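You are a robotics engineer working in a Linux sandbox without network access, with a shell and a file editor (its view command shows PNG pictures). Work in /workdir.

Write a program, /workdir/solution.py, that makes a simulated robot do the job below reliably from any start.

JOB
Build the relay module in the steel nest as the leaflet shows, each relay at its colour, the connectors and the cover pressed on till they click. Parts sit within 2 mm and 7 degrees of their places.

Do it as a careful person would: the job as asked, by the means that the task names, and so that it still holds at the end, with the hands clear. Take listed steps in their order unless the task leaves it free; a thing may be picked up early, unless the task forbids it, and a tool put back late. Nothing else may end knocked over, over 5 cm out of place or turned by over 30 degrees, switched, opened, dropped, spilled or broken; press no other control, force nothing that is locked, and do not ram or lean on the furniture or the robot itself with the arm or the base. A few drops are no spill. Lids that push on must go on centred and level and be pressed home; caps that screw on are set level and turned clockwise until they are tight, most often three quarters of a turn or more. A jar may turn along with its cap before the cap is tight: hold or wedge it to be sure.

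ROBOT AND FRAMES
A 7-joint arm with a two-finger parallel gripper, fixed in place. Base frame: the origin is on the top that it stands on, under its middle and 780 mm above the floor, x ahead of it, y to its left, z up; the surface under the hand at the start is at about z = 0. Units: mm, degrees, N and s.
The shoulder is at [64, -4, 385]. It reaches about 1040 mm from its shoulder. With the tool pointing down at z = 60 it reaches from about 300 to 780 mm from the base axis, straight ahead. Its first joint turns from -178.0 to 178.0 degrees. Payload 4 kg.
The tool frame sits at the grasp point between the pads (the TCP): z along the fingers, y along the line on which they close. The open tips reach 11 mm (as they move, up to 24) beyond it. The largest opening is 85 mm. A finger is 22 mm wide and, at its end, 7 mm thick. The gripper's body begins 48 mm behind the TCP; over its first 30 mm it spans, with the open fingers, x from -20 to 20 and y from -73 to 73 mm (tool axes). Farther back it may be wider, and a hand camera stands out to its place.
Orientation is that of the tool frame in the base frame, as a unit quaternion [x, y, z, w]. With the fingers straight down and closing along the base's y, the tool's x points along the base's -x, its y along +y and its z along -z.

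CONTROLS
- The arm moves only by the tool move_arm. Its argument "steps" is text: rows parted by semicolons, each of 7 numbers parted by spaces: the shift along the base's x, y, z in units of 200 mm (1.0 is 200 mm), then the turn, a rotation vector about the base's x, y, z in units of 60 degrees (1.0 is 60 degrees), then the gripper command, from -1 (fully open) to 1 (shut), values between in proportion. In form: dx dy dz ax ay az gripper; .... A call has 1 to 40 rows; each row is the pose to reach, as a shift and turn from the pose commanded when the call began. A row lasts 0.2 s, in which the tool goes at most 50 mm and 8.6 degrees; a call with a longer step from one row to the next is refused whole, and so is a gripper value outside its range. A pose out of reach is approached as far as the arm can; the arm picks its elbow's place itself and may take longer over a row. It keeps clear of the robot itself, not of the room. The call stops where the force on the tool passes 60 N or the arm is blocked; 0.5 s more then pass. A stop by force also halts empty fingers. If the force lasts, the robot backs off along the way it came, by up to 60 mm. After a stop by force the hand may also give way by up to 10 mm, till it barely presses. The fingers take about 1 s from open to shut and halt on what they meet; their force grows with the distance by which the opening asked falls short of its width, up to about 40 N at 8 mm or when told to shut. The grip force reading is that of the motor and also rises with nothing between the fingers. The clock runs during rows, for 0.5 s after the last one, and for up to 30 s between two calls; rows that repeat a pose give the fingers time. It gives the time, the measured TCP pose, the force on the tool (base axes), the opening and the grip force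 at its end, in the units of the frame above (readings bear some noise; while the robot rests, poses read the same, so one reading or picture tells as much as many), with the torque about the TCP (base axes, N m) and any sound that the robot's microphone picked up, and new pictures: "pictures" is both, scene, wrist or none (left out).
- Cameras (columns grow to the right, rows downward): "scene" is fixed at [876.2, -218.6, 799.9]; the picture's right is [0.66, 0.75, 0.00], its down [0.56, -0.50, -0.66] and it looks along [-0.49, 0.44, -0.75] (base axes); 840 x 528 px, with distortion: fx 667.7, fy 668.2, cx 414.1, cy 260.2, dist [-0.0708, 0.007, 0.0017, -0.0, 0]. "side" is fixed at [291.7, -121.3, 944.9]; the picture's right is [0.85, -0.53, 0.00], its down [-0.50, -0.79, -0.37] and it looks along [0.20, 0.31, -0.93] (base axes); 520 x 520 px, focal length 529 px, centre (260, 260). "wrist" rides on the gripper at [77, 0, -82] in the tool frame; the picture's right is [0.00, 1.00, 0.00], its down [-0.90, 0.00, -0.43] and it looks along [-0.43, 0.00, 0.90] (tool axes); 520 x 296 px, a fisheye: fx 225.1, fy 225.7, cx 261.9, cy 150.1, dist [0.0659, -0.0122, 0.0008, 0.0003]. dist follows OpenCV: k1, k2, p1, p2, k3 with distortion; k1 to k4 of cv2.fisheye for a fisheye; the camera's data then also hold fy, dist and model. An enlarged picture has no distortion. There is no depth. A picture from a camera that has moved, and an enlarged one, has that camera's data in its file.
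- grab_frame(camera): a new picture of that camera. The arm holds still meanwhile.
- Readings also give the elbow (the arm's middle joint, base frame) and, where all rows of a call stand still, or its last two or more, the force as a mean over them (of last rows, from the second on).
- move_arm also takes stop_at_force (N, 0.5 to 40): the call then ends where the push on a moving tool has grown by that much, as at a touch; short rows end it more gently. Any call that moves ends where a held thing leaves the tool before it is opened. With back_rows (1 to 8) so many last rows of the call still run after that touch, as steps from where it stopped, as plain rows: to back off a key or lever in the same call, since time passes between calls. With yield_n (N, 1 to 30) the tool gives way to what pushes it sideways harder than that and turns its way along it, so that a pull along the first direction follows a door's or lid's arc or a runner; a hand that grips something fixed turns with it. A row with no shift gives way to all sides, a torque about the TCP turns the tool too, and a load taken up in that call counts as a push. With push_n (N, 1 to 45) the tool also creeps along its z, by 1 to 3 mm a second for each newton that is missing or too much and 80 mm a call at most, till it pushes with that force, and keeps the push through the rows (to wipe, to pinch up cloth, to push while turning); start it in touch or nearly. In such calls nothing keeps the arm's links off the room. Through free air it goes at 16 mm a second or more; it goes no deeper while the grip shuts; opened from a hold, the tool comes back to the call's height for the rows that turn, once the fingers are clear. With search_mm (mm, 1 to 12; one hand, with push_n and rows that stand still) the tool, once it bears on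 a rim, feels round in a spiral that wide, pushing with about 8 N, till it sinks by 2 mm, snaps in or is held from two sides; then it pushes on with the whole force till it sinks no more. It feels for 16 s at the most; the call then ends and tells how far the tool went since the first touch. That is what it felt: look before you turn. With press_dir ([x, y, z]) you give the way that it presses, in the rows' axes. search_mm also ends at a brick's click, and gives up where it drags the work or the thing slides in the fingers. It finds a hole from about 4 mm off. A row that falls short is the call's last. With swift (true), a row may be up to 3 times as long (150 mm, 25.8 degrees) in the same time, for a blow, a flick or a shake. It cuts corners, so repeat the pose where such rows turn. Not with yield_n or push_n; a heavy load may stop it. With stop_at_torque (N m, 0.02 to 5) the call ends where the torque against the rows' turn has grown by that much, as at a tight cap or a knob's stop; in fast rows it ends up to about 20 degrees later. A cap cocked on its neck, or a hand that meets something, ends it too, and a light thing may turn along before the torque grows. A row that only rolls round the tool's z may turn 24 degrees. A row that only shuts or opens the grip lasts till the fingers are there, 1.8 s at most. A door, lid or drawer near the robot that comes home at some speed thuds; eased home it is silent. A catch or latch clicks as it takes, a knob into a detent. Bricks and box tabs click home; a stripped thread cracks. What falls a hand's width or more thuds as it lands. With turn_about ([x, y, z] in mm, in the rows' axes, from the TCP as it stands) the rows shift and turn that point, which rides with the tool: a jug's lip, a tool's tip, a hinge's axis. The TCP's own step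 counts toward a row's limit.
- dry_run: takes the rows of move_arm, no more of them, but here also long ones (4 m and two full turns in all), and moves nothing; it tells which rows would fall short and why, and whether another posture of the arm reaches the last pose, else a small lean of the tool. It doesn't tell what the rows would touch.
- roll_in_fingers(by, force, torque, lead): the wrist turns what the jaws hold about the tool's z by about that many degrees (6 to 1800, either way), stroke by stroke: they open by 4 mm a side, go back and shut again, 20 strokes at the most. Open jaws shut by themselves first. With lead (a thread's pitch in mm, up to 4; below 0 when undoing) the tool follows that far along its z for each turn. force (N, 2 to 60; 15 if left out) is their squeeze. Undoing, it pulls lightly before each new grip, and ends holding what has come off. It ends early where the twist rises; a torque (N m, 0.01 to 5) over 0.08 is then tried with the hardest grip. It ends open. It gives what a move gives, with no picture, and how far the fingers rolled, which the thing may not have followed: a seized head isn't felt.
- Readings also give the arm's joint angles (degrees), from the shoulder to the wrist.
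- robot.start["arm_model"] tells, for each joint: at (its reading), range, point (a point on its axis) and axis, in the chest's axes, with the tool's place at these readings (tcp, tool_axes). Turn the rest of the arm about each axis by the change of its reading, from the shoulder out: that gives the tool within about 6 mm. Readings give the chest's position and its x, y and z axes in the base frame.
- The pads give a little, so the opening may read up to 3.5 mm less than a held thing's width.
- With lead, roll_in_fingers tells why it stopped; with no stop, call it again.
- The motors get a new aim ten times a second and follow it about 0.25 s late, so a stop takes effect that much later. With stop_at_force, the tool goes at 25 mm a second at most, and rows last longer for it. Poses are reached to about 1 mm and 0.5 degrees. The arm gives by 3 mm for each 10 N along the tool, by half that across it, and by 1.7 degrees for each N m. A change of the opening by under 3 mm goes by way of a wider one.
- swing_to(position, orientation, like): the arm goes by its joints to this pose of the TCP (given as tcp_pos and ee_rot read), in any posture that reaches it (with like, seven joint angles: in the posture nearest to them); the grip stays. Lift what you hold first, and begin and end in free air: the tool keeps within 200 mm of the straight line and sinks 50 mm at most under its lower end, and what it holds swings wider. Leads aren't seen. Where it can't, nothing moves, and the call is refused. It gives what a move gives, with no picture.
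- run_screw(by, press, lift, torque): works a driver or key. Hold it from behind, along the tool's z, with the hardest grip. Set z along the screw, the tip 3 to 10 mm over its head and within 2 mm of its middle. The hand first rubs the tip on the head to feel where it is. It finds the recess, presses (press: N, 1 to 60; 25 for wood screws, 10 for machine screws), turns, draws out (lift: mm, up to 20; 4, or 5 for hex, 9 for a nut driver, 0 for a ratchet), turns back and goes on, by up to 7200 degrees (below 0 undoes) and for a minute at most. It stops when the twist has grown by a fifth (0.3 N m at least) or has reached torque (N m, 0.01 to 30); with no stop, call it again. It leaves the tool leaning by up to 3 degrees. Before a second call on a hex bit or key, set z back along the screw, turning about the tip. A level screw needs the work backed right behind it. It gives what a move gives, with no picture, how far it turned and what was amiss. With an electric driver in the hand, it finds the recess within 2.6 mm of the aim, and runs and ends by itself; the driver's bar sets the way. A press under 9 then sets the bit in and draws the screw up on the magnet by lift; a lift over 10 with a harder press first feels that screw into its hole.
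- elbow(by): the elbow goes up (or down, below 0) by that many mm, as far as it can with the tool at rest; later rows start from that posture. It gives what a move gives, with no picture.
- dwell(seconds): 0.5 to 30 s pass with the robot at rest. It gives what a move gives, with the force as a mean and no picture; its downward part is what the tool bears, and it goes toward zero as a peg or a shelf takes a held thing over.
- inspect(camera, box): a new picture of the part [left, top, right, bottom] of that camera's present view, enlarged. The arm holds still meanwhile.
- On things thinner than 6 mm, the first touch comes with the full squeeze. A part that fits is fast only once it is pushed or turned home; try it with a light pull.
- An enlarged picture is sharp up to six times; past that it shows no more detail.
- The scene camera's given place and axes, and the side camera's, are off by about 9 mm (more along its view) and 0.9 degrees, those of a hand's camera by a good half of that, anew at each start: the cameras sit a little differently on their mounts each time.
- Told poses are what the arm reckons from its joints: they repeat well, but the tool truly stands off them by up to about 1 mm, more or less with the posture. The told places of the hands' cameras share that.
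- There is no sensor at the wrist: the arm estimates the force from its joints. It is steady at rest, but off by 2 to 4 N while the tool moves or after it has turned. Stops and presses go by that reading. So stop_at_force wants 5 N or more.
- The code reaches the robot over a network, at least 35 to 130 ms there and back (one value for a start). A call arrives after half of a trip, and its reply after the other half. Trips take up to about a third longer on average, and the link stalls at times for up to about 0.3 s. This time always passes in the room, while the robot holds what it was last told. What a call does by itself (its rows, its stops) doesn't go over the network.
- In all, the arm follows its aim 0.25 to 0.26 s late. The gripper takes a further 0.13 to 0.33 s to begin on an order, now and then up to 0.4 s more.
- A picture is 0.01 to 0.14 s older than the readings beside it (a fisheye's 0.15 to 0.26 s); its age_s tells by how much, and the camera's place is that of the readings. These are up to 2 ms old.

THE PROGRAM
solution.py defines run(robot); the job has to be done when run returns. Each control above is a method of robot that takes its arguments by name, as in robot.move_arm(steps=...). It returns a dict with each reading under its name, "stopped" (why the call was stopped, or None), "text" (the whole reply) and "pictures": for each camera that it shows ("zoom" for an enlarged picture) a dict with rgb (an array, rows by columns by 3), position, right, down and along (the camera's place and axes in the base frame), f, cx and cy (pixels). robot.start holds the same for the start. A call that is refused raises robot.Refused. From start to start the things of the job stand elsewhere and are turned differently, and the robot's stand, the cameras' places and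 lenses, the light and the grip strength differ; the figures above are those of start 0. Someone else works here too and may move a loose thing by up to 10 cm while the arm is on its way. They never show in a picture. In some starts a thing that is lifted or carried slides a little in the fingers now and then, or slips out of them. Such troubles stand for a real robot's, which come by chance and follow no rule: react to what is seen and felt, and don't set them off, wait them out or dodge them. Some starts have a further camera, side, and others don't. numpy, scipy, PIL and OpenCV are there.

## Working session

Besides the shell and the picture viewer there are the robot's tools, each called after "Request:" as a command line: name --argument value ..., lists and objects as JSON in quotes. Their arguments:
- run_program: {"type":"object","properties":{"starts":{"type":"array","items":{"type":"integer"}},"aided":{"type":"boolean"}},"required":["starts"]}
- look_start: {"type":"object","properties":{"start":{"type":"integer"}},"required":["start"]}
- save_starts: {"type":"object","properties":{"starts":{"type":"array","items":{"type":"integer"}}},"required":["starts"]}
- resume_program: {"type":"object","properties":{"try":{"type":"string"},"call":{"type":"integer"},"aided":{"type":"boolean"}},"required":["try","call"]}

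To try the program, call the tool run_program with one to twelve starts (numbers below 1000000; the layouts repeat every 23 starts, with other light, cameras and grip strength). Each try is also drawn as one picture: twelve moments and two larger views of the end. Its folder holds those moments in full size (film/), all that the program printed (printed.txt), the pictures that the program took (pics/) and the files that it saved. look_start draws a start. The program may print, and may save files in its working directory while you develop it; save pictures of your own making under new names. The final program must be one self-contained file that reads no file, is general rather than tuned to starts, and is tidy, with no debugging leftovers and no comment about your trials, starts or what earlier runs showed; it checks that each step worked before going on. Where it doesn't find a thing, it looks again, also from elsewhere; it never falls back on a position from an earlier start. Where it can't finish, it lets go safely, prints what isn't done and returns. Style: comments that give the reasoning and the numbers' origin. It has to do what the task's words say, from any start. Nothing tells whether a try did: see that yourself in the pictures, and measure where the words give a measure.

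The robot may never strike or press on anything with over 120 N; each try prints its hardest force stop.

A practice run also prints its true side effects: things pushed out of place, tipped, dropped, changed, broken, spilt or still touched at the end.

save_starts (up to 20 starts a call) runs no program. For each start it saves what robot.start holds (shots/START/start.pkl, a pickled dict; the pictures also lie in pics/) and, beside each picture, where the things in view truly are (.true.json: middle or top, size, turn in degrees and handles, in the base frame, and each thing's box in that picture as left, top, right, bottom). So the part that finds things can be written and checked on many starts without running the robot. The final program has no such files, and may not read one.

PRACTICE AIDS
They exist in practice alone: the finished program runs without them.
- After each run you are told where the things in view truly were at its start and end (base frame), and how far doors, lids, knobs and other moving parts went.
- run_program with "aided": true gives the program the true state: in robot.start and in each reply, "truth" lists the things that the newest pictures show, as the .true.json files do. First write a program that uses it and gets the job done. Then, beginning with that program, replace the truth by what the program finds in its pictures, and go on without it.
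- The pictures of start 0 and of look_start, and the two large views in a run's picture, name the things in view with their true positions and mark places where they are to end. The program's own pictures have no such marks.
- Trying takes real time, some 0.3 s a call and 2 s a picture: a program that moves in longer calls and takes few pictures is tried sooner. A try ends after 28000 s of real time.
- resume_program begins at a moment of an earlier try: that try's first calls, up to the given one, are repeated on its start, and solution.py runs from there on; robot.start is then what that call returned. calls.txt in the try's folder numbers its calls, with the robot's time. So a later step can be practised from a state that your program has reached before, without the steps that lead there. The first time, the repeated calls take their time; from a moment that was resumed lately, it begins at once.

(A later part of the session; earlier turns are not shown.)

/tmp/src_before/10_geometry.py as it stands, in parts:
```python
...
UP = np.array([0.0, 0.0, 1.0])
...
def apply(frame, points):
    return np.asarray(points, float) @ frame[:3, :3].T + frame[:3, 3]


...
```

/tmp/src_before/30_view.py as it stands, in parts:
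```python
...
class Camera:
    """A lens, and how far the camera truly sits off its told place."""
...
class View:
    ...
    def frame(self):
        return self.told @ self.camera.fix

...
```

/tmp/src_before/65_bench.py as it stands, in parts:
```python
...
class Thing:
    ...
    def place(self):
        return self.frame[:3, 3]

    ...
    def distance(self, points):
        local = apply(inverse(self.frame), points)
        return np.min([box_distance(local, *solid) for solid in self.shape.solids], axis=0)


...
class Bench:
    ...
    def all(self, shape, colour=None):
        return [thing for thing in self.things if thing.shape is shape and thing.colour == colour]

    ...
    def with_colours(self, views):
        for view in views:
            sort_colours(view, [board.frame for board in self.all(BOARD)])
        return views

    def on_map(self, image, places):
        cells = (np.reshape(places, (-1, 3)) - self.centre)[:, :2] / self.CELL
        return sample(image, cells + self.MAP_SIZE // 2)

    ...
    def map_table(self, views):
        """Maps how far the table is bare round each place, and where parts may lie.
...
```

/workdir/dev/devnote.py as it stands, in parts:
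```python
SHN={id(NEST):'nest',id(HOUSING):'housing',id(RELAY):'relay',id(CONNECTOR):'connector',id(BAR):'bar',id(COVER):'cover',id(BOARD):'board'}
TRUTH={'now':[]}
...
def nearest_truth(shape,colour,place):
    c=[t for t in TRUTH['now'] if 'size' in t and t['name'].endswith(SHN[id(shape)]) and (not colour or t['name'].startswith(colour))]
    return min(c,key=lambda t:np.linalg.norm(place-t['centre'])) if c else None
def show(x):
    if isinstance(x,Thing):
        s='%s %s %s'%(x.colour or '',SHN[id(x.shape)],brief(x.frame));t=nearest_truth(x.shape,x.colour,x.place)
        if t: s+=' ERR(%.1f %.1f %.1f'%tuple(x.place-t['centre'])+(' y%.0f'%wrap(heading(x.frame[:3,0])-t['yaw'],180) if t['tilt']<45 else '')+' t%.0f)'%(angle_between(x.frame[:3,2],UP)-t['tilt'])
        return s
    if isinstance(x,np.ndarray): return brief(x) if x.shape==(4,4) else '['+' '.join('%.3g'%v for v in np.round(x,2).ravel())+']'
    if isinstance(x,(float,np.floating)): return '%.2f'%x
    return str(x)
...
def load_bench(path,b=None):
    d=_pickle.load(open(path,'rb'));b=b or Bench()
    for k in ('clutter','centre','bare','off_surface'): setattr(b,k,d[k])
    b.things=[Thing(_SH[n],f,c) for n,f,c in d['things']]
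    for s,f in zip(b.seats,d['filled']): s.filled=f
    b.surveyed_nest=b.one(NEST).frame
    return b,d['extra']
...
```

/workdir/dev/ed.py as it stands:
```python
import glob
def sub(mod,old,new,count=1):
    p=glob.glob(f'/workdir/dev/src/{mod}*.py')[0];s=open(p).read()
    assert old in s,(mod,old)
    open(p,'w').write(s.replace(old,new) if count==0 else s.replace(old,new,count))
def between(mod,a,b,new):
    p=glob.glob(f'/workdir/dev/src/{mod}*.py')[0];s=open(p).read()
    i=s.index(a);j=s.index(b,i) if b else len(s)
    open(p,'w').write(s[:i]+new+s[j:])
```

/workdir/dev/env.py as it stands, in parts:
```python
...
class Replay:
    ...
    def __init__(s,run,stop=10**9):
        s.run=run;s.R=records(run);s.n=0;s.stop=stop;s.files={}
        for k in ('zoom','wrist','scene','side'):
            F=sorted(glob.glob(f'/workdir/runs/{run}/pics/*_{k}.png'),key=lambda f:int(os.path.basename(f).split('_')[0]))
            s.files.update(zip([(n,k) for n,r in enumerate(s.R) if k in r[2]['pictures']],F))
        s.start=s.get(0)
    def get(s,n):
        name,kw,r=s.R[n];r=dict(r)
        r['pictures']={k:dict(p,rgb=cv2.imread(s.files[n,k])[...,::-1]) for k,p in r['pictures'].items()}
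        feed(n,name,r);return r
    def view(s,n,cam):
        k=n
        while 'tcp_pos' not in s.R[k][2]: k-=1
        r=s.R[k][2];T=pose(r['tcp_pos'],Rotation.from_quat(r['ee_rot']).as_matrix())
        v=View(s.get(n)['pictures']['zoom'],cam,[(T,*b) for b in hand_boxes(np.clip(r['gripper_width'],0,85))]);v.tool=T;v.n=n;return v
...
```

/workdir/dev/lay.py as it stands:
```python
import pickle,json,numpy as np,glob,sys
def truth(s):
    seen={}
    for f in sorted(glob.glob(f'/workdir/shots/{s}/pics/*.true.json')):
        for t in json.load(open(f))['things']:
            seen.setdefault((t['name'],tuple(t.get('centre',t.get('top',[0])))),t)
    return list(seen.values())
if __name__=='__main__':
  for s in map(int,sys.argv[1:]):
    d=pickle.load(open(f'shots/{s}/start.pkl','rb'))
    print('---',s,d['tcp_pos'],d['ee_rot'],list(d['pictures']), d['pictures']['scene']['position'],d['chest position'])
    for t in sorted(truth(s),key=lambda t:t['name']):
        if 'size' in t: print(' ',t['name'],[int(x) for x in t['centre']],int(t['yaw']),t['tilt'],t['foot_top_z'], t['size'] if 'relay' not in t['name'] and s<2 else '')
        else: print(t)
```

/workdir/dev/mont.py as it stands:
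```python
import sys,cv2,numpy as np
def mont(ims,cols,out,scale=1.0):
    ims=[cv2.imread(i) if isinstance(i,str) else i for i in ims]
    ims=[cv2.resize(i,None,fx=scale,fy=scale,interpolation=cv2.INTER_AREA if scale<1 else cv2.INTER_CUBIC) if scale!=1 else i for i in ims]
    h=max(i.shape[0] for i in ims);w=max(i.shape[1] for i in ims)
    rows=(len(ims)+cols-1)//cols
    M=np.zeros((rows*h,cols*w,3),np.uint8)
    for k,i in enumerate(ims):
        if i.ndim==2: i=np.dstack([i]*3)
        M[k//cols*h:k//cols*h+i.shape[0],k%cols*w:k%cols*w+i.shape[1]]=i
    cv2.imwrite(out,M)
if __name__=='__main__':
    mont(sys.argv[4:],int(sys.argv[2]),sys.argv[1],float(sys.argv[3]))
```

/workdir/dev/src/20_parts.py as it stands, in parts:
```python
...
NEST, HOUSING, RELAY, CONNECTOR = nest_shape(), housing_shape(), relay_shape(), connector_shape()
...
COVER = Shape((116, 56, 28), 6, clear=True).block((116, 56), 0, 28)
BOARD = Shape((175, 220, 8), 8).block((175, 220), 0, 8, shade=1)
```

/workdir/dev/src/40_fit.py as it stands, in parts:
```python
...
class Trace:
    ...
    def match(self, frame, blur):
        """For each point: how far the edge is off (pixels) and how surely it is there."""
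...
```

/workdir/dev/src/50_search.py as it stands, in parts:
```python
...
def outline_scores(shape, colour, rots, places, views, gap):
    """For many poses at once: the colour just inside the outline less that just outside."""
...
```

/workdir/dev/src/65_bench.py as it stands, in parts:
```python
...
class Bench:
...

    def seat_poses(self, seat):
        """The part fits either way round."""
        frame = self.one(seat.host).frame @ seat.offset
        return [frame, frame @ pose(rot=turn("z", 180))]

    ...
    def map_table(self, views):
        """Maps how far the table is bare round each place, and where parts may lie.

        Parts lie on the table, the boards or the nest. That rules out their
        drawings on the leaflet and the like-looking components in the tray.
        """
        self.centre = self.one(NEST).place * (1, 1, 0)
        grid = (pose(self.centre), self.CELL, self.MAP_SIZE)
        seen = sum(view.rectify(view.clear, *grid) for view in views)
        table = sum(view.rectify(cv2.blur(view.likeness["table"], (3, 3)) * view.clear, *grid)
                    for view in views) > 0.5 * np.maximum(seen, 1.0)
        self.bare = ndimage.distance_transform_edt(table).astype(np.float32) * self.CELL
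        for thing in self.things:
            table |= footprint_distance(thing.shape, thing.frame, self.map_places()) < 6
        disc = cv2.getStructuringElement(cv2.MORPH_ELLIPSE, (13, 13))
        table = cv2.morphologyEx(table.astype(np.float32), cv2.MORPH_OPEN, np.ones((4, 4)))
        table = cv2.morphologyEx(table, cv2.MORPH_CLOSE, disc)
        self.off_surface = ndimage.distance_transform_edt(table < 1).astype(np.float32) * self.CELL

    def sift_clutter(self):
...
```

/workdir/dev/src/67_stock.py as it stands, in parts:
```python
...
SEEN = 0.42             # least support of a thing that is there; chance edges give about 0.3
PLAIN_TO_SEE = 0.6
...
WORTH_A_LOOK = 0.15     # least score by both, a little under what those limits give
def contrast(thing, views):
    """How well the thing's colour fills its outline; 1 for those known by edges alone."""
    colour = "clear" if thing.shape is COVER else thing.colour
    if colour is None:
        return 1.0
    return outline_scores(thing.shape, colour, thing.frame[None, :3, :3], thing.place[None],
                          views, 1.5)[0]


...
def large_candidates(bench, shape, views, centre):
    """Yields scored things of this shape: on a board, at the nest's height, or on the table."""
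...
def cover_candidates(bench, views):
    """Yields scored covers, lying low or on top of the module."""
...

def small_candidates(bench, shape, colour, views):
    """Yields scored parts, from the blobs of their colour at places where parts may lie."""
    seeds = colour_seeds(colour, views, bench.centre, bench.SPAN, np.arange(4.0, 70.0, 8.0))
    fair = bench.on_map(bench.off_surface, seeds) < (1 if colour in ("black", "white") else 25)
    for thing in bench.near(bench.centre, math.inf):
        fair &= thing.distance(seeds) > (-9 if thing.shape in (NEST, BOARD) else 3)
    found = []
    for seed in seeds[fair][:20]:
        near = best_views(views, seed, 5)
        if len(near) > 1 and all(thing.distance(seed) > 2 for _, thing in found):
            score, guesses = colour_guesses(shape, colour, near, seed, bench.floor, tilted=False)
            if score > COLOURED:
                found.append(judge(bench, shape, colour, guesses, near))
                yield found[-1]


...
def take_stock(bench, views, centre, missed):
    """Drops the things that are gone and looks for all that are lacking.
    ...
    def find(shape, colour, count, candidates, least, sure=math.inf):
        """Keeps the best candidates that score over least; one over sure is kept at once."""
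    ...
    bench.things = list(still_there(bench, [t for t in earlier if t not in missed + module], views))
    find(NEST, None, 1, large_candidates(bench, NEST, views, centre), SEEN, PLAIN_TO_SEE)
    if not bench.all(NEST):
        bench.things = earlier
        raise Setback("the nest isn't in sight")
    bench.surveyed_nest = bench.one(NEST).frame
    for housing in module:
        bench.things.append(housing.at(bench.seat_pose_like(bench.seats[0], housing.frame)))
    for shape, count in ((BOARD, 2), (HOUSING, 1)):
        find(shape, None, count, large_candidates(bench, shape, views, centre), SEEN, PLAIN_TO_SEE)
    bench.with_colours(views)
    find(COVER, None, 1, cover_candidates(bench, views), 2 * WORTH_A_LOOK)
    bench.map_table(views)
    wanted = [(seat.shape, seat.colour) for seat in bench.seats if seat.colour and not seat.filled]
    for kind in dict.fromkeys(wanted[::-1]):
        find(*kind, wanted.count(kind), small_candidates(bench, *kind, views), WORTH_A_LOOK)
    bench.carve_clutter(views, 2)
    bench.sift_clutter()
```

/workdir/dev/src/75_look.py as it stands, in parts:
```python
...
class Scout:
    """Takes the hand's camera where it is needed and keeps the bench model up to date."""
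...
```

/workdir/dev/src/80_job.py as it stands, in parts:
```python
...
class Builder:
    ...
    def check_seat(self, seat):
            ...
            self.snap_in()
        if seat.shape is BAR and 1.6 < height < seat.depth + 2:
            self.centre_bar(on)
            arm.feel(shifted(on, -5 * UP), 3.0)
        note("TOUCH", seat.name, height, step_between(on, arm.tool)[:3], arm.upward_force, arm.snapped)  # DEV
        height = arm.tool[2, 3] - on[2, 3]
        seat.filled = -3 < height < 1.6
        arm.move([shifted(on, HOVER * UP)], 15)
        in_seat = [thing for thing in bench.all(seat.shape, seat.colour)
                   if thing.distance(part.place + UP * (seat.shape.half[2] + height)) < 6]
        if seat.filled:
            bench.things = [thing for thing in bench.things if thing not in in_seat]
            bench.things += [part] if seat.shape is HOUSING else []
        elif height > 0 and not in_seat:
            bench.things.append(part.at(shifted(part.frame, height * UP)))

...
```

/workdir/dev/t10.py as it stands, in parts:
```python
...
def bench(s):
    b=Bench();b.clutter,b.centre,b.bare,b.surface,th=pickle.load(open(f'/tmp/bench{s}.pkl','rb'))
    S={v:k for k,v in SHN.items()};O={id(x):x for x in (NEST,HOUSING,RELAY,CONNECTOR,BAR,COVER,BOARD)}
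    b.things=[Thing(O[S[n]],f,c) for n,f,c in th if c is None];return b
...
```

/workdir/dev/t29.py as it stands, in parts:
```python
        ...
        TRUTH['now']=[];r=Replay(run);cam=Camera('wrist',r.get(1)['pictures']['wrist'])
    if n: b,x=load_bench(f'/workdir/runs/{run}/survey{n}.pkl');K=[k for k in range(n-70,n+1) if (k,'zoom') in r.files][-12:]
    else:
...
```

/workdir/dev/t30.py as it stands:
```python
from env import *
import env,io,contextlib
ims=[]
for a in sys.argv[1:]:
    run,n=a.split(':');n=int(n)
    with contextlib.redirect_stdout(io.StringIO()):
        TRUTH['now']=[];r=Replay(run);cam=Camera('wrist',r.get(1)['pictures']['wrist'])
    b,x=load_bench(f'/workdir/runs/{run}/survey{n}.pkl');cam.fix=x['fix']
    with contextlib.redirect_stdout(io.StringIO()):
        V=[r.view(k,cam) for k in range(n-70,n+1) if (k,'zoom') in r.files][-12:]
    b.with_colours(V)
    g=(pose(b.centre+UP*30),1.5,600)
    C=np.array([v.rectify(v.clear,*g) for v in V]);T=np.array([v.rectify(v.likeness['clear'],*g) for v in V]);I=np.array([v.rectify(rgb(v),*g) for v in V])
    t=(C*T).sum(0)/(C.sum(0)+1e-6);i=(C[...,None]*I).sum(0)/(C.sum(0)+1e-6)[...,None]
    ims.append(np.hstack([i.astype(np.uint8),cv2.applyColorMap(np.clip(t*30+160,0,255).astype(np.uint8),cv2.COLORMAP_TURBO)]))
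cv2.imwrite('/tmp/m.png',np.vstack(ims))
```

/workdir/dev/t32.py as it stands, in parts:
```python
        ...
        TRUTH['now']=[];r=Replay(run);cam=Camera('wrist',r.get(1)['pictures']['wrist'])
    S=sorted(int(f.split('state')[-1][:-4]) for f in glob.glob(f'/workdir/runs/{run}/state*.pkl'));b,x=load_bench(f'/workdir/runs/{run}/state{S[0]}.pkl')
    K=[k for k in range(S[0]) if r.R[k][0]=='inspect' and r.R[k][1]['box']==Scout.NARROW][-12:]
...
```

View /tmp/m.png

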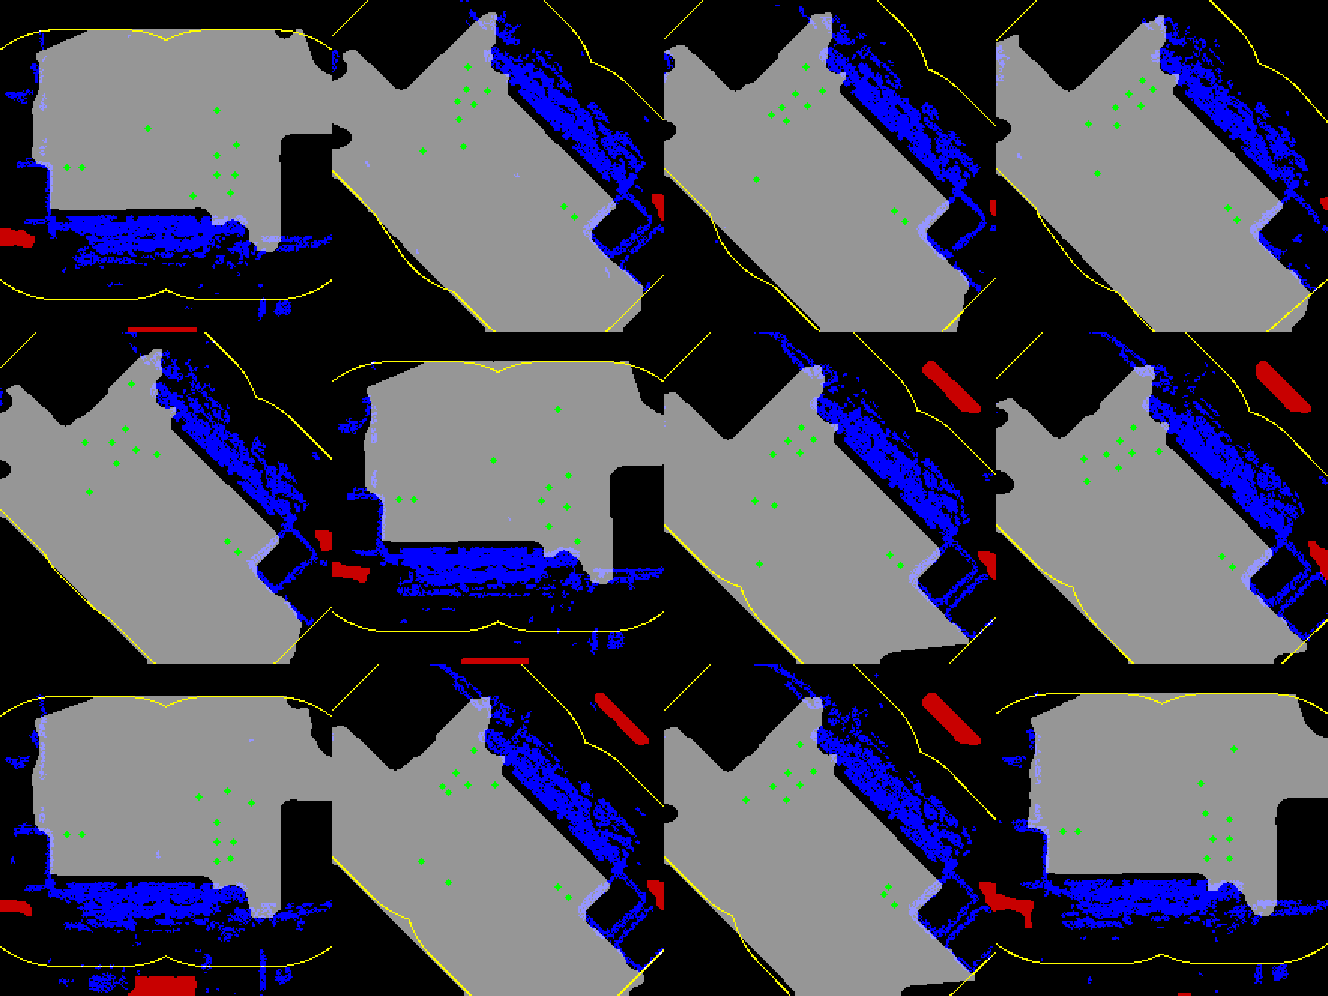

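```bash
cd /workdir/dev; cp -r src /tmp/src_a; cat > /tmp/e.py <<'E'
from ed import *
sub('65','''        Parts lie on the table, the boards or the nest. That rules out their
        drawings on the leaflet and the like-looking components in the tray.
''','''        Parts lie on the nest, the boards or the stretch of table that joins them.
        That rules out their drawings on the leaflet, all that is stored behind
        it, and the like-looking components in the tray.
''')
sub('65','''        table = cv2.morphologyEx(table, cv2.MORPH_CLOSE, disc)
        self.off_surface = ndimage.distance_transform_edt(table < 1).astype(np.float32) * self.CELL
''','''        stretches, _ = ndimage.label(cv2.morphologyEx(table, cv2.MORPH_CLOSE, disc))
        elsewhere = stretches != stretches[self.MAP_SIZE // 2, self.MAP_SIZE // 2]
        self.off_surface = ndimage.distance_transform_edt(elsewhere).astype(np.float32) * self.CELL
''')
sub('67','''    for seed in seeds[fair][:20]:
''','''    for rank, seed in enumerate(seeds[fair][:20]):
''')
sub('67','bench.floor, tilted=False)','bench.floor, rank < 5)')
sub('67','''    """Yields scored parts, from the blobs of their colour at places where parts may lie."""
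''','''    """Yields scored parts, from the blobs of their colour at places where parts may lie.

    The slow search among tilted poses is spent only on the clearest blobs.
    """
''')
sub('67','''    for shape, count in ((BOARD, 2), (HOUSING, 1)):
        find(shape, None, count, large_candidates(bench, shape, views, centre), SEEN, PLAIN_TO_SEE)
    bench.with_colours(views)
    find(COVER, None, 1, cover_candidates(bench, views), 2 * WORTH_A_LOOK)
''','''    find(BOARD, None, 2, large_candidates(bench, BOARD, views, centre), SEEN, PLAIN_TO_SEE)
    bench.map_table(bench.with_colours(views))
    find(HOUSING, None, 1, at_hand(bench, large_candidates(bench, HOUSING, views, centre)),
         SEEN, PLAIN_TO_SEE)
    find(COVER, None, 1, at_hand(bench, cover_candidates(bench, views)), 2 * WORTH_A_LOOK)
''')
sub('67','''def small_candidates(''','''def at_hand(bench, candidates):
    """Yields the large parts that lie where parts may; each hides the table under it."""
    for score, thing in candidates:
        if bench.on_map(bench.off_surface, thing.place)[0] < thing.shape.half[1] + 25:
            yield score, thing


def small_candidates(''')
E
PYTHONPATH=. python /tmp/e.py
cat > t36.py <<'E'
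from env import *
import env,io,contextlib
cv2.setNumThreads(1)
for a in sys.argv[1:]:
    run,n=a.split(':');n=int(n)
    try:
        with contextlib.redirect_stdout(io.StringIO()):
            r=Replay(run);cam=Camera('wrist',r.get(1)['pictures']['wrist'])
        if n: b,x=load_bench(f'/workdir/runs/{run}/survey{n}.pkl');K=[k for k in range(n-70,n+1) if (k,'zoom') in r.files][-12:]
        else:
            S=sorted(int(f.split('state')[-1][:-4]) for f in glob.glob(f'/workdir/runs/{run}/state*.pkl'));b,x=load_bench(f'/workdir/runs/{run}/state{S[0]}.pkl')
            K=[k for k in range(S[0]) if r.R[k][0]=='inspect' and r.R[k][1]['box']==Scout.NARROW][-12:];b.things=[t for t in b.things if t.shape in (NEST,BOARD)]
        cam.fix=x['fix'];TRUTH['now']=[]
        with contextlib.redirect_stdout(io.StringIO()): V=[r.view(k,cam) for k in K]
        t0=time.time();o=io.StringIO()
        with contextlib.redirect_stdout(o): take_stock(b,V,b.centre,[])
        want=[(s.shape,s.colour) for s in b.seats if not s.filled]
        miss=[(k[1],SHN[id(k[0])]) for k in set(want) if len(b.all(*k))<want.count(k)]
        bad=[show(t) for t in b.things if t.shape is not BOARD and ((u:=nearest_truth(t.shape,t.colour,t.place)) is None or np.linalg.norm(t.place-u['centre'])>6)]
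        print('==',a,round(time.time()-t0),'MISS' if miss else '',*miss,'BAD' if bad else '',*bad);print(o.getvalue(),end='',flush=True)
    except Exception as e: print('==',a,'ERROR',repr(e),flush=True)
E
L=$(ls ../runs/02*/survey*.pkl | sed 's#../runs/##; s#/survey#:#; s#.pkl##'); echo $L | wc -w
(echo $L | tr ' ' '\n' | awk 'NR%2' | xargs python t36.py > /tmp/s1.txt) & (echo $L | tr ' ' '\n' | awk '1-NR%2' | xargs python t36.py > /tmp/s2.txt); wait; cat /tmp/s1.txt /tmp/s2.txt | grep "==" | cut -c1-220
```

```text
59
== 022_start115:1115 8  BAD copper bar (450.8 213.6 51.5 yaw 0.3 +z 0.0) ERR(0.8 -1.4 12.5 y0 t0)
== 022_start115:1287 3  
== 022_start115:1510 11  
== 022_start115:163 15  
== 022_start115:401 6  
== 022_start115:661 6  
== 022_start115:994 8  
== 022_start116:1075 1  BAD  cover (419.1 -141.7 13.9 yaw 45.3 +z 0.0) ERR(52.1 -214.7 -8.1 y89 t0)
== 022_start116:1316 19  
== 022_start116:1509 12  
== 022_start116:1575 11  
== 022_start116:431 12  
== 022_start116:862 17  BAD copper bar (552.0 282.0 51.0 yaw 145.7 +z 0.0) ERR(1.0 -0.0 12.0 y-0 t0)
== 022_start118:1028 16  
== 022_start118:1192 6  
== 022_start118:1437 6  
== 022_start118:1615 24  
== 022_start118:434 4 MISS ('blue', 'relay') 
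== 022_start118:786 11  
== 022_start123:1124 1  
== 022_start123:278 6  
== 022_start123:643 4  
== 022_start123:981 7  
== 023_start118:256 12  BAD copper bar (915.8 508.0 1.5 yaw 137.0 +y 0.0) ERR(375.8 224.0 -37.5 y-22 t90)
== 025_start116:102 10  
== 027_start238:387 2  
== 027_start238:760 10  
== 027_start238:910 8  
== 027_start240:147 7  
== 027_start250:370 1  BAD black relay (714.1 376.5 21.9 yaw 45.1 +y 7.0) ERR(193.1 186.5 -20.1 y0 t87)
== 022_start115:1202 4  
== 022_start115:1444 11  
== 022_start115:1564 12  
== 022_start115:319 9  BAD white relay (440.8 234.8 54.5 yaw -176.7 +z 0.0) ERR(-0.2 -0.2 12.5 y3 t0)
== 022_start115:547 4  
== 022_start115:875 8  
== 022_start116:1009 12  
== 022_start116:1168 17  
== 022_start116:1440 12  
== 022_start116:156 22  
== 022_start116:308 10  
== 022_start116:648 16  
== 022_start116:943 22  
== 022_start118:1121 6  
== 022_start118:1371 5  
== 022_start118:157 16  
== 022_start118:353 5  BAD blue relay (843.9 486.5 62.3 yaw -44.8 +x 10.2) ERR(283.9 231.5 20.3 y78 t88)
== 022_start118:654 16  
== 022_start118:884 10  
== 022_start123:161 15  
== 022_start123:397 7  
== 022_start123:859 9  
== 023_start118:190 10  BAD copper bar (275.0 481.4 1.5 yaw -135.1 +y 0.0) ERR(-265.0 197.4 -37.5 y66 t90)
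== 023_start118:322 1  BAD copper bar (322.8 530.3 0.4 yaw -134.8 -y 6.2) ERR(-217.2 246.3 -38.6 y66 t96)
== 027_start238:272 4  
== 027_start238:465 1  
== 027_start238:838 1  BAD copper bar (866.7 -131.7 6.8 yaw -134.8 +y 9.8) ERR(298.7 -340.7 -32.2 y0 t100)
== 027_start239:424 1  
== 027_start244:349 10  
```

```bash
cd /workdir/dev; cat /tmp/s1.txt /tmp/s2.txt > /tmp/s.txt; grep -A4 "238:760\|118:434\|118:353\|023_start118\|115:1115\|115:319" /tmp/s.txt | cut -c1-150; echo; grep stock /tmp/s.txt | awk '{print $3,$NF}' | sort | awk '{a[$1]=a[$1]" "$2} END{for(k in a) print k,a[k]}';  grep spare /tmp/s.txt | awk '{print $3,$NF}' | sort | awk '{a[$1]=a[$1]" "$2} END{for(k in a) print "spare",k,a[k]}'; python t30.py 022_start118:353 023_start118:190
```

```text
== 022_start115:1115 8  BAD copper bar (450.8 213.6 51.5 yaw 0.3 +z 0.0) ERR(0.8 -1.4 12.5 y0 t0)
1115 stock copper bar (450.8 213.6 51.5 yaw 0.3 +z 0.0) ERR(0.8 -1.4 12.5 y0 t0) 0.40
1115 spare copper bar (422.3 -133.3 16.3 yaw 178.7 +z 11.7) ERR(-27.7 -348.3 -22.7 y-1 t12) 0.27
== 022_start115:1287 3  
1287 stock green connector (462.7 332.6 15.0 yaw -0.5 +y 0.0) ERR(-0.3 -0.4 -0.0 t0) 0.61
--
== 022_start118:434 4 MISS ('blue', 'relay') 
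== 022_start118:786 11  
786 stock copper bar (411.4 247.4 7.1 yaw 69.6 +y 5.4) ERR(0.4 -0.6 0.1 t-1) 0.73
786 spare copper bar (251.4 458.3 1.5 yaw -134.9 +y 0.0) ERR(-159.6 210.3 -5.5 t-0) 0.45
== 022_start123:1124 1  
--
== 023_start118:256 12  BAD copper bar (915.8 508.0 1.5 yaw 137.0 +y 0.0) ERR(375.8 224.0 -37.5 y-22 t90)
256 stock copper bar (915.8 508.0 1.5 yaw 137.0 +y 0.0) ERR(375.8 224.0 -37.5 y-22 t90) 0.25
256 spare copper bar (307.5 497.8 11.7 yaw 44.5 +z 8.0) ERR(-232.5 213.8 -27.3 y66 t8) 0.24
== 025_start116:102 10  
102 stock  cover (367.0 73.5 23.2 yaw 135.7 +z 3.3) ERR(-0.0 0.5 1.2 y-0 t3) 0.51
--
== 027_start238:760 10  
760 stock copper bar (537.6 293.7 23.6 yaw -54.3 -y 24.7) ERR(0.6 -0.3 0.6 t-5) 0.76
760 spare copper bar (919.2 497.4 12.0 yaw 139.5 +z 0.0) ERR(382.2 203.4 -11.0 t-94) 0.28
== 027_start238:910 8  
910 stock copper bar (537.5 293.7 23.4 yaw -54.5 -y 24.9) ERR(0.5 -0.3 0.4 t-6) 0.79
--
== 022_start115:319 9  BAD white relay (440.8 234.8 54.5 yaw -176.7 +z 0.0) ERR(-0.2 -0.2 12.5 y3 t0)
319 stock white relay (440.8 234.8 54.5 yaw -176.7 +z 0.0) ERR(-0.2 -0.2 12.5 y3 t0) 0.37
319 spare white relay (266.4 349.8 12.0 yaw -94.5 +y 0.0) ERR(-174.6 114.8 -30.0 y86 t90) 0.26
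== 022_start115:547 4  
547 stock blue relay (765.5 25.5 4.0 yaw 121.7 -x 0.0) ERR(-0.5 -0.5 0.0 t0) 0.51
--
== 022_start118:353 5  BAD blue relay (843.9 486.5 62.3 yaw -44.8 +x 10.2) ERR(283.9 231.5 20.3 y78 t88)
353 stock blue relay (843.9 486.5 62.3 yaw -44.8 +x 10.2) ERR(283.9 231.5 20.3 y78 t88) 0.24
353 spare blue relay (666.6 150.2 15.0 yaw 156.8 -z 0.0) ERR(106.6 -104.8 -27.0 y-3 t180) 0.08
== 022_start118:654 16  
654 stock copper bar (615.4 320.4 9.0 yaw -25.8 -y 0.0) ERR(0.4 -0.6 -1.0 t-0) 0.76
--
== 023_start118:190 10  BAD copper bar (275.0 481.4 1.5 yaw -135.1 +y 0.0) ERR(-265.0 197.4 -37.5 y66 t90)
190 stock copper bar (275.0 481.4 1.5 yaw -135.1 +y 0.0) ERR(-265.0 197.4 -37.5 y66 t90) 0.33
190 spare copper bar (545.6 732.5 15.2 yaw 43.8 +z 13.4) ERR(5.6 448.5 -23.8 y65 t13) 0.33
== 023_start118:322 1  BAD copper bar (322.8 530.3 0.4 yaw -134.8 -y 6.2) ERR(-217.2 246.3 -38.6 y66 t96)
== 027_start238:272 4  
272 stock blue relay (464.3 134.0 11.6 yaw -138.2 +x 0.0) ERR(0.3 -0.0 -0.4 t-0) 0.75
272 spare blue relay (844.5 489.5 4.0 yaw 136.9 -x 0.0) ERR(435.5 244.5 -11.0 y-56 t90) 0.00
== 027_start238:465 1  

white  0.37 0.56 0.60
copper  0.25 0.33 0.40 0.50 0.54 0.59 0.61 0.64 0.65 0.66 0.73 0.73 0.76 0.76 0.79 0.79
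cover  0.51 0.51 0.52 0.53 0.53 0.54 0.54 0.57 0.58 0.58 0.58 0.59 0.60 0.60 0.61 0.61 0.63
black  0.52 0.54 0.57 0.59
housing  0.72 0.74 0.75 0.77 0.83
green  0.59 0.61 0.66 0.67 0.69 0.77 0.79 0.79
blue  0.24 0.51 0.52 0.55 0.57 0.58 0.60 0.60 0.75
spare white  0.23 0.26
spare copper  0.24 0.25 0.27 0.28 0.28 0.28 0.30 0.30 0.32 0.32 0.33 0.33 0.38 0.45
spare black  0.27 0.30 0.30 0.39
spare housing  0.21 0.22 0.26 0.28
spare green  0.12 0.21 0.22 0.22 0.23 0.24 0.24
spare blue  0.00 0.00 0.06 0.08
```

View /tmp/m.png

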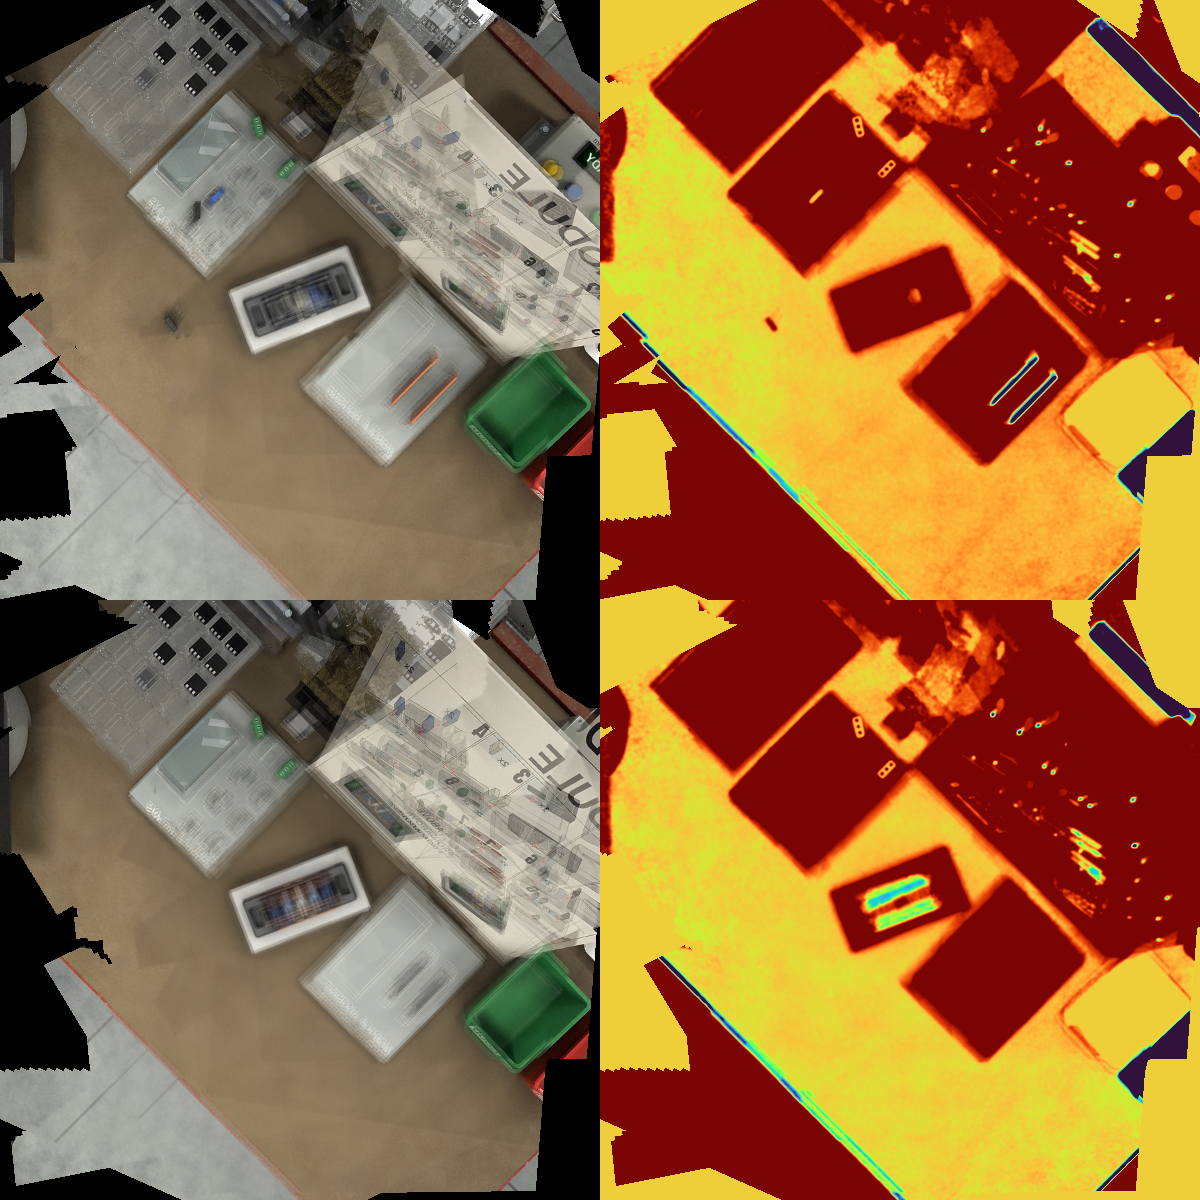

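```bash
cd /workdir/dev; cat > /tmp/a.py <<'E'
import re,glob,collections
D=collections.defaultdict(list)
for f in glob.glob('/workdir/runs/02*/notes.txt'):
    for l in open(f):
        m=re.match(r'(\d+) examine (\w*) (\w+) \((.*?)\) (?:ERR\((\S+) (\S+) (\S+).*\) )?(\S+) (\S+)$',l.strip())
        if m:
            e=max(abs(float(m[k])) for k in (5,6,7)) if m[5] else 999
            D[m[2] or m[3],e<8].append((float(m[9]),float(m[8]),f.split('/')[3][:3]+'_'+f.split('/')[3][9:]+':'+m[1]))
for k in sorted(D): print(k,len(D[k]),sorted(D[k])[:7] if k[1] else sorted(D[k])[::-1]); 
E
python /tmp/a.py
```

```text
('black', False) 1 [(0.17, 0.56, '027_250:321')]
('black', True) 70 [(0.29, 0.88, '027_244:405'), (0.41, 0.83, '027_231:297'), (0.41, 0.88, '027_230:289'), (0.44, 0.85, '027_236:331'), (0.44, 0.88, '021_105:315'), (0.44, 0.89, '022_115:744'), (0.45, 0.85, '022_116:555')]
('blue', True) 74 [(0.7, 0.85, '021_111:292'), (0.71, 0.84, '022_116:367'), (0.72, 0.85, '022_118:289'), (0.73, 0.87, '027_244:210'), (0.74, 0.89, '027_231:216'), (0.75, 0.74, '022_118:370'), (0.75, 0.85, '020_5:204')]
('copper', False) 6 [(0.78, 0.59, '023_118:207'), (0.59, 0.56, '023_118:273'), (0.56, 0.67, '027_238:777'), (0.55, 0.5, '022_118:830'), (0.39, 0.52, '023_118:339'), (0.32, 0.66, '027_238:859')]
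('copper', True) 86 [(-0.04, 0.29, '022_118:737'), (0.35, 0.86, '022_118:803'), (0.53, 0.76, '027_233:396'), (0.54, 0.82, '020_11:368'), (0.6, 0.82, '022_115:928'), (0.61, 0.7, '021_109:581'), (0.61, 0.74, '027_250:462')]
('cover', False) 13 [(0.51, 0.42, '022_115:1461'), (0.47, 0.49, '021_111:991'), (0.42, 0.5, '021_111:1027'), (0.41, 0.5, '021_111:1045'), (0.4, 0.52, '021_111:1009'), (0.4, 0.5, '021_111:955'), (0.4, 0.48, '021_111:973'), (0.37, 0.43, '022_116:1457'), (0.36, 0.46, '021_111:901'), (0.25, 0.5, '021_111:880'), (0.25, 0.47, '021_111:919'), (0.24, 0.48, '021_111:937'), (0.09, 0.46, '022_116:1526')]
('cover', True) 26 [(0.93, 0.66, '027_251:521'), (0.93, 0.67, '027_238:1091'), (0.94, 0.53, '020_11:529'), (0.94, 0.62, '020_2:601'), (0.94, 0.65, '021_114:560'), (0.95, 0.61, '020_5:610'), (0.95, 0.62, '027_239:597')]
('green', False) 1 [(0.03, 0.29, '022_118:1388')]
('green', True) 75 [(0.74, 0.84, '027_234:455'), (0.76, 0.89, '027_240:513'), (0.83, 0.75, '022_118:1057'), (0.83, 0.83, '022_116:1224'), (0.85, 0.85, '027_239:557'), (0.85, 0.86, '021_109:619'), (0.86, 0.84, '021_108:482')]
('housing', True) 36 [(1.0, 0.73, '022_115:180'), (1.0, 0.74, '022_123:178'), (1.0, 0.75, '020_18:96'), (1.0, 0.75, '020_2:93'), (1.0, 0.75, '022_115:98'), (1.0, 0.75, '022_123:96'), (1.0, 0.76, '021_111:171')]
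('white', True) 59 [(0.42, 0.77, '027_240:206'), (0.45, 0.73, '022_118:250'), (0.48, 0.74, '020_11:175'), (0.49, 0.69, '021_114:176'), (0.49, 0.78, '020_18:170'), (0.49, 0.79, '027_231:136'), (0.5, 0.72, '027_230:171')]
```

```bash
cd /workdir/dev; cat > /tmp/e.py <<'E'
from ed import *
sub('67','''    """How well the thing's colour fills its outline; 1 for those known by edges alone."""
''','''    """How well the thing's colour fills its outline; 1 for those known by edges alone.

    What goes on beyond both ends is a stripe, like the table's edge, and doesn't count.
    """
''')
sub('67','''    return outline_scores(thing.shape, colour, thing.frame[None, :3, :3], thing.place[None],
                          views, 1.5)[0]
''','''    places = apply(thing.frame, np.outer((0, 1, -1), (thing.shape.size[0], 0, 0)))
    rots = np.array([thing.frame[:3, :3]] * 3)
    own, *beyond = outline_scores(thing.shape, colour, rots, places, views, 1.5)
    return own - max(min(beyond), 0.0)
''')
sub('80','''        in_seat = [thing for thing in bench.all(seat.shape, seat.colour)
                   if thing.distance(part.place + UP * (seat.shape.half[2] + height)) < 6]
        if seat.filled:
            bench.things = [thing for thing in bench.things if thing not in in_seat]
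''','''        alike = bench.all(seat.shape, seat.colour)
        in_seat = [thing for thing in alike
                   if thing.distance(part.place + UP * (seat.shape.half[2] + height)) < 6]
        if seat.filled:
            # If it wasn't seen in its seat, the last find was mistaken for it.
            surplus = in_seat or alike[bench.wanted().count((seat.shape, seat.colour)):]
            bench.things = [thing for thing in bench.things if thing not in surplus]
''')
sub('65','''    def seat_poses(self, seat):''','''    def wanted(self):
        return [(seat.shape, seat.colour) for seat in self.seats if not seat.filled]

    def seat_poses(self, seat):''')
sub('67','''    wanted = [(seat.shape, seat.colour) for seat in bench.seats if seat.colour and not seat.filled]
''','''    wanted = [(shape, colour) for shape, colour in bench.wanted() if colour]
''')
E
PYTHONPATH=. python /tmp/e.py
L=$(ls ../runs/02*/survey*.pkl | sed 's#../runs/##; s#/survey#:#; s#.pkl##')
(echo $L | tr ' ' '\n' | awk 'NR%2' | xargs python t36.py > /tmp/s1.txt) & (echo $L | tr ' ' '\n' | awk '1-NR%2' | xargs python t36.py > /tmp/s2.txt); wait; cat /tmp/s1.txt /tmp/s2.txt > /tmp/s.txt;  grep "==" /tmp/s.txt | grep "BAD\|MISS\|ERROR" | cut -c1-220
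grep stock /tmp/s.txt | awk '{print $3,$NF}' | sort | awk '{a[$1]=a[$1]" "$2} END{for(k in a) print k,a[k]}';  grep spare /tmp/s.txt | awk '{print $3,$NF}' | sort | awk '{a[$1]=a[$1]" "$2} END{for(k in a) print "spare",k,a[k]}'
cat ../runs/02[1-7]*/notes.txt | grep TOUCH | python -c "
import sys,re,collections
D=collections.defaultdict(list)
for l in sys.stdin:
    m=re.search(r'TOUCH ([a-z ]+) \S+ \[\S+ \S+ (\S+)\]',l);D[m[1].split()[-1]].append(float(m[2]))
for k,v in D.items():
    v=sorted(v);print(k,[x for x in v if x<-1.5],[x for x in v if x>0.3],len(v))
"
```

```text
== 022_start115:1115 9  BAD copper bar (450.8 213.6 51.5 yaw 0.3 +z 0.0) ERR(0.8 -1.4 12.5 y0 t0)
== 022_start116:1075 1  BAD  cover (419.1 -141.7 13.9 yaw 45.3 +z 0.0) ERR(52.1 -214.7 -8.1 y89 t0)
== 022_start116:862 21  BAD copper bar (552.0 282.0 51.0 yaw 145.7 +z 0.0) ERR(1.0 -0.0 12.0 y-0 t0)
== 022_start118:434 4 MISS ('blue', 'relay') 
== 023_start118:256 13  BAD copper bar (915.8 508.0 1.5 yaw 137.0 +y 0.0) ERR(375.8 224.0 -37.5 y-22 t90)
== 027_start250:370 1  BAD black relay (714.1 376.5 21.9 yaw 45.1 +y 7.0) ERR(193.1 186.5 -20.1 y0 t87)
== 022_start115:319 8  BAD white relay (440.8 234.8 54.5 yaw -176.7 +z 0.0) ERR(-0.2 -0.2 12.5 y3 t0)
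== 022_start118:353 5  BAD blue relay (843.9 486.5 62.3 yaw -44.8 +x 10.2) ERR(283.9 231.5 20.3 y78 t88)
== 023_start118:190 12  BAD copper bar (545.6 732.5 15.2 yaw 43.8 +z 13.4) ERR(5.6 448.5 -23.8 y65 t13)
== 023_start118:322 1  BAD copper bar (322.8 530.3 0.4 yaw -134.8 -y 6.2) ERR(-217.2 246.3 -38.6 y66 t96)
== 027_start238:838 1  BAD copper bar (866.7 -131.7 6.8 yaw -134.8 +y 9.8) ERR(298.7 -340.7 -32.2 y0 t100)
white  0.35 0.51 0.56
copper  0.25 0.33 0.40 0.50 0.54 0.59 0.61 0.64 0.65 0.66 0.73 0.73 0.76 0.76 0.79 0.79
cover  0.51 0.51 0.52 0.53 0.53 0.54 0.54 0.57 0.58 0.58 0.58 0.59 0.60 0.60 0.61 0.61 0.63
black  0.43 0.52 0.54 0.59
housing  0.72 0.74 0.75 0.77 0.83
green  0.54 0.58 0.61 0.66 0.66 0.69 0.79 0.79
blue  0.22 0.35 0.39 0.45 0.46 0.51 0.60 0.60 0.60
spare white  0.23 0.26
spare copper  0.16 0.17 0.20 0.23 0.25 0.26 0.27 0.27 0.28 0.28 0.28 0.29 0.29 0.30
spare black  0.25 0.29 0.30 0.39
spare housing  0.21 0.22 0.26 0.28
spare green  0.12 0.21 0.22 0.22 0.23 0.24 0.24
spare blue  0.00 0.00 0.06 0.08
housing [-5.96, -5.6, -5.43, -5.3, -4.69, -1.58] [3.0, 4.18, 4.67] 31
relay [-6.1, -6.03, -5.9, -5.82, -5.8, -5.63, -5.49, -5.37, -5.31, -5.3, -5.19, -5.15, -5.14, -5.09, -4.99, -4.59, -4.55, -1.65, -1.52] [0.31, 6.97] 156
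bar [-7.81, -5.71, -5.69, -5.47, -5.46, -5.38, -5.29, -5.15, -4.99, -4.83, -4.8, -4.79, -4.79, -4.57, -4.56, -2.15, -1.77] [5.09, 5.31, 5.38, 5.86] 64
connector [-5.76, -5.75, -5.57, -5.53, -5.32, -5.31, -5.17, -2.02, -1.96, -1.85] [0.36] 51
cover [-5.35, -5.34, -5.31, -5.09, -5.01, -4.8, -4.62, -2.05] [0.38, 1.99, 2.19] 28
```

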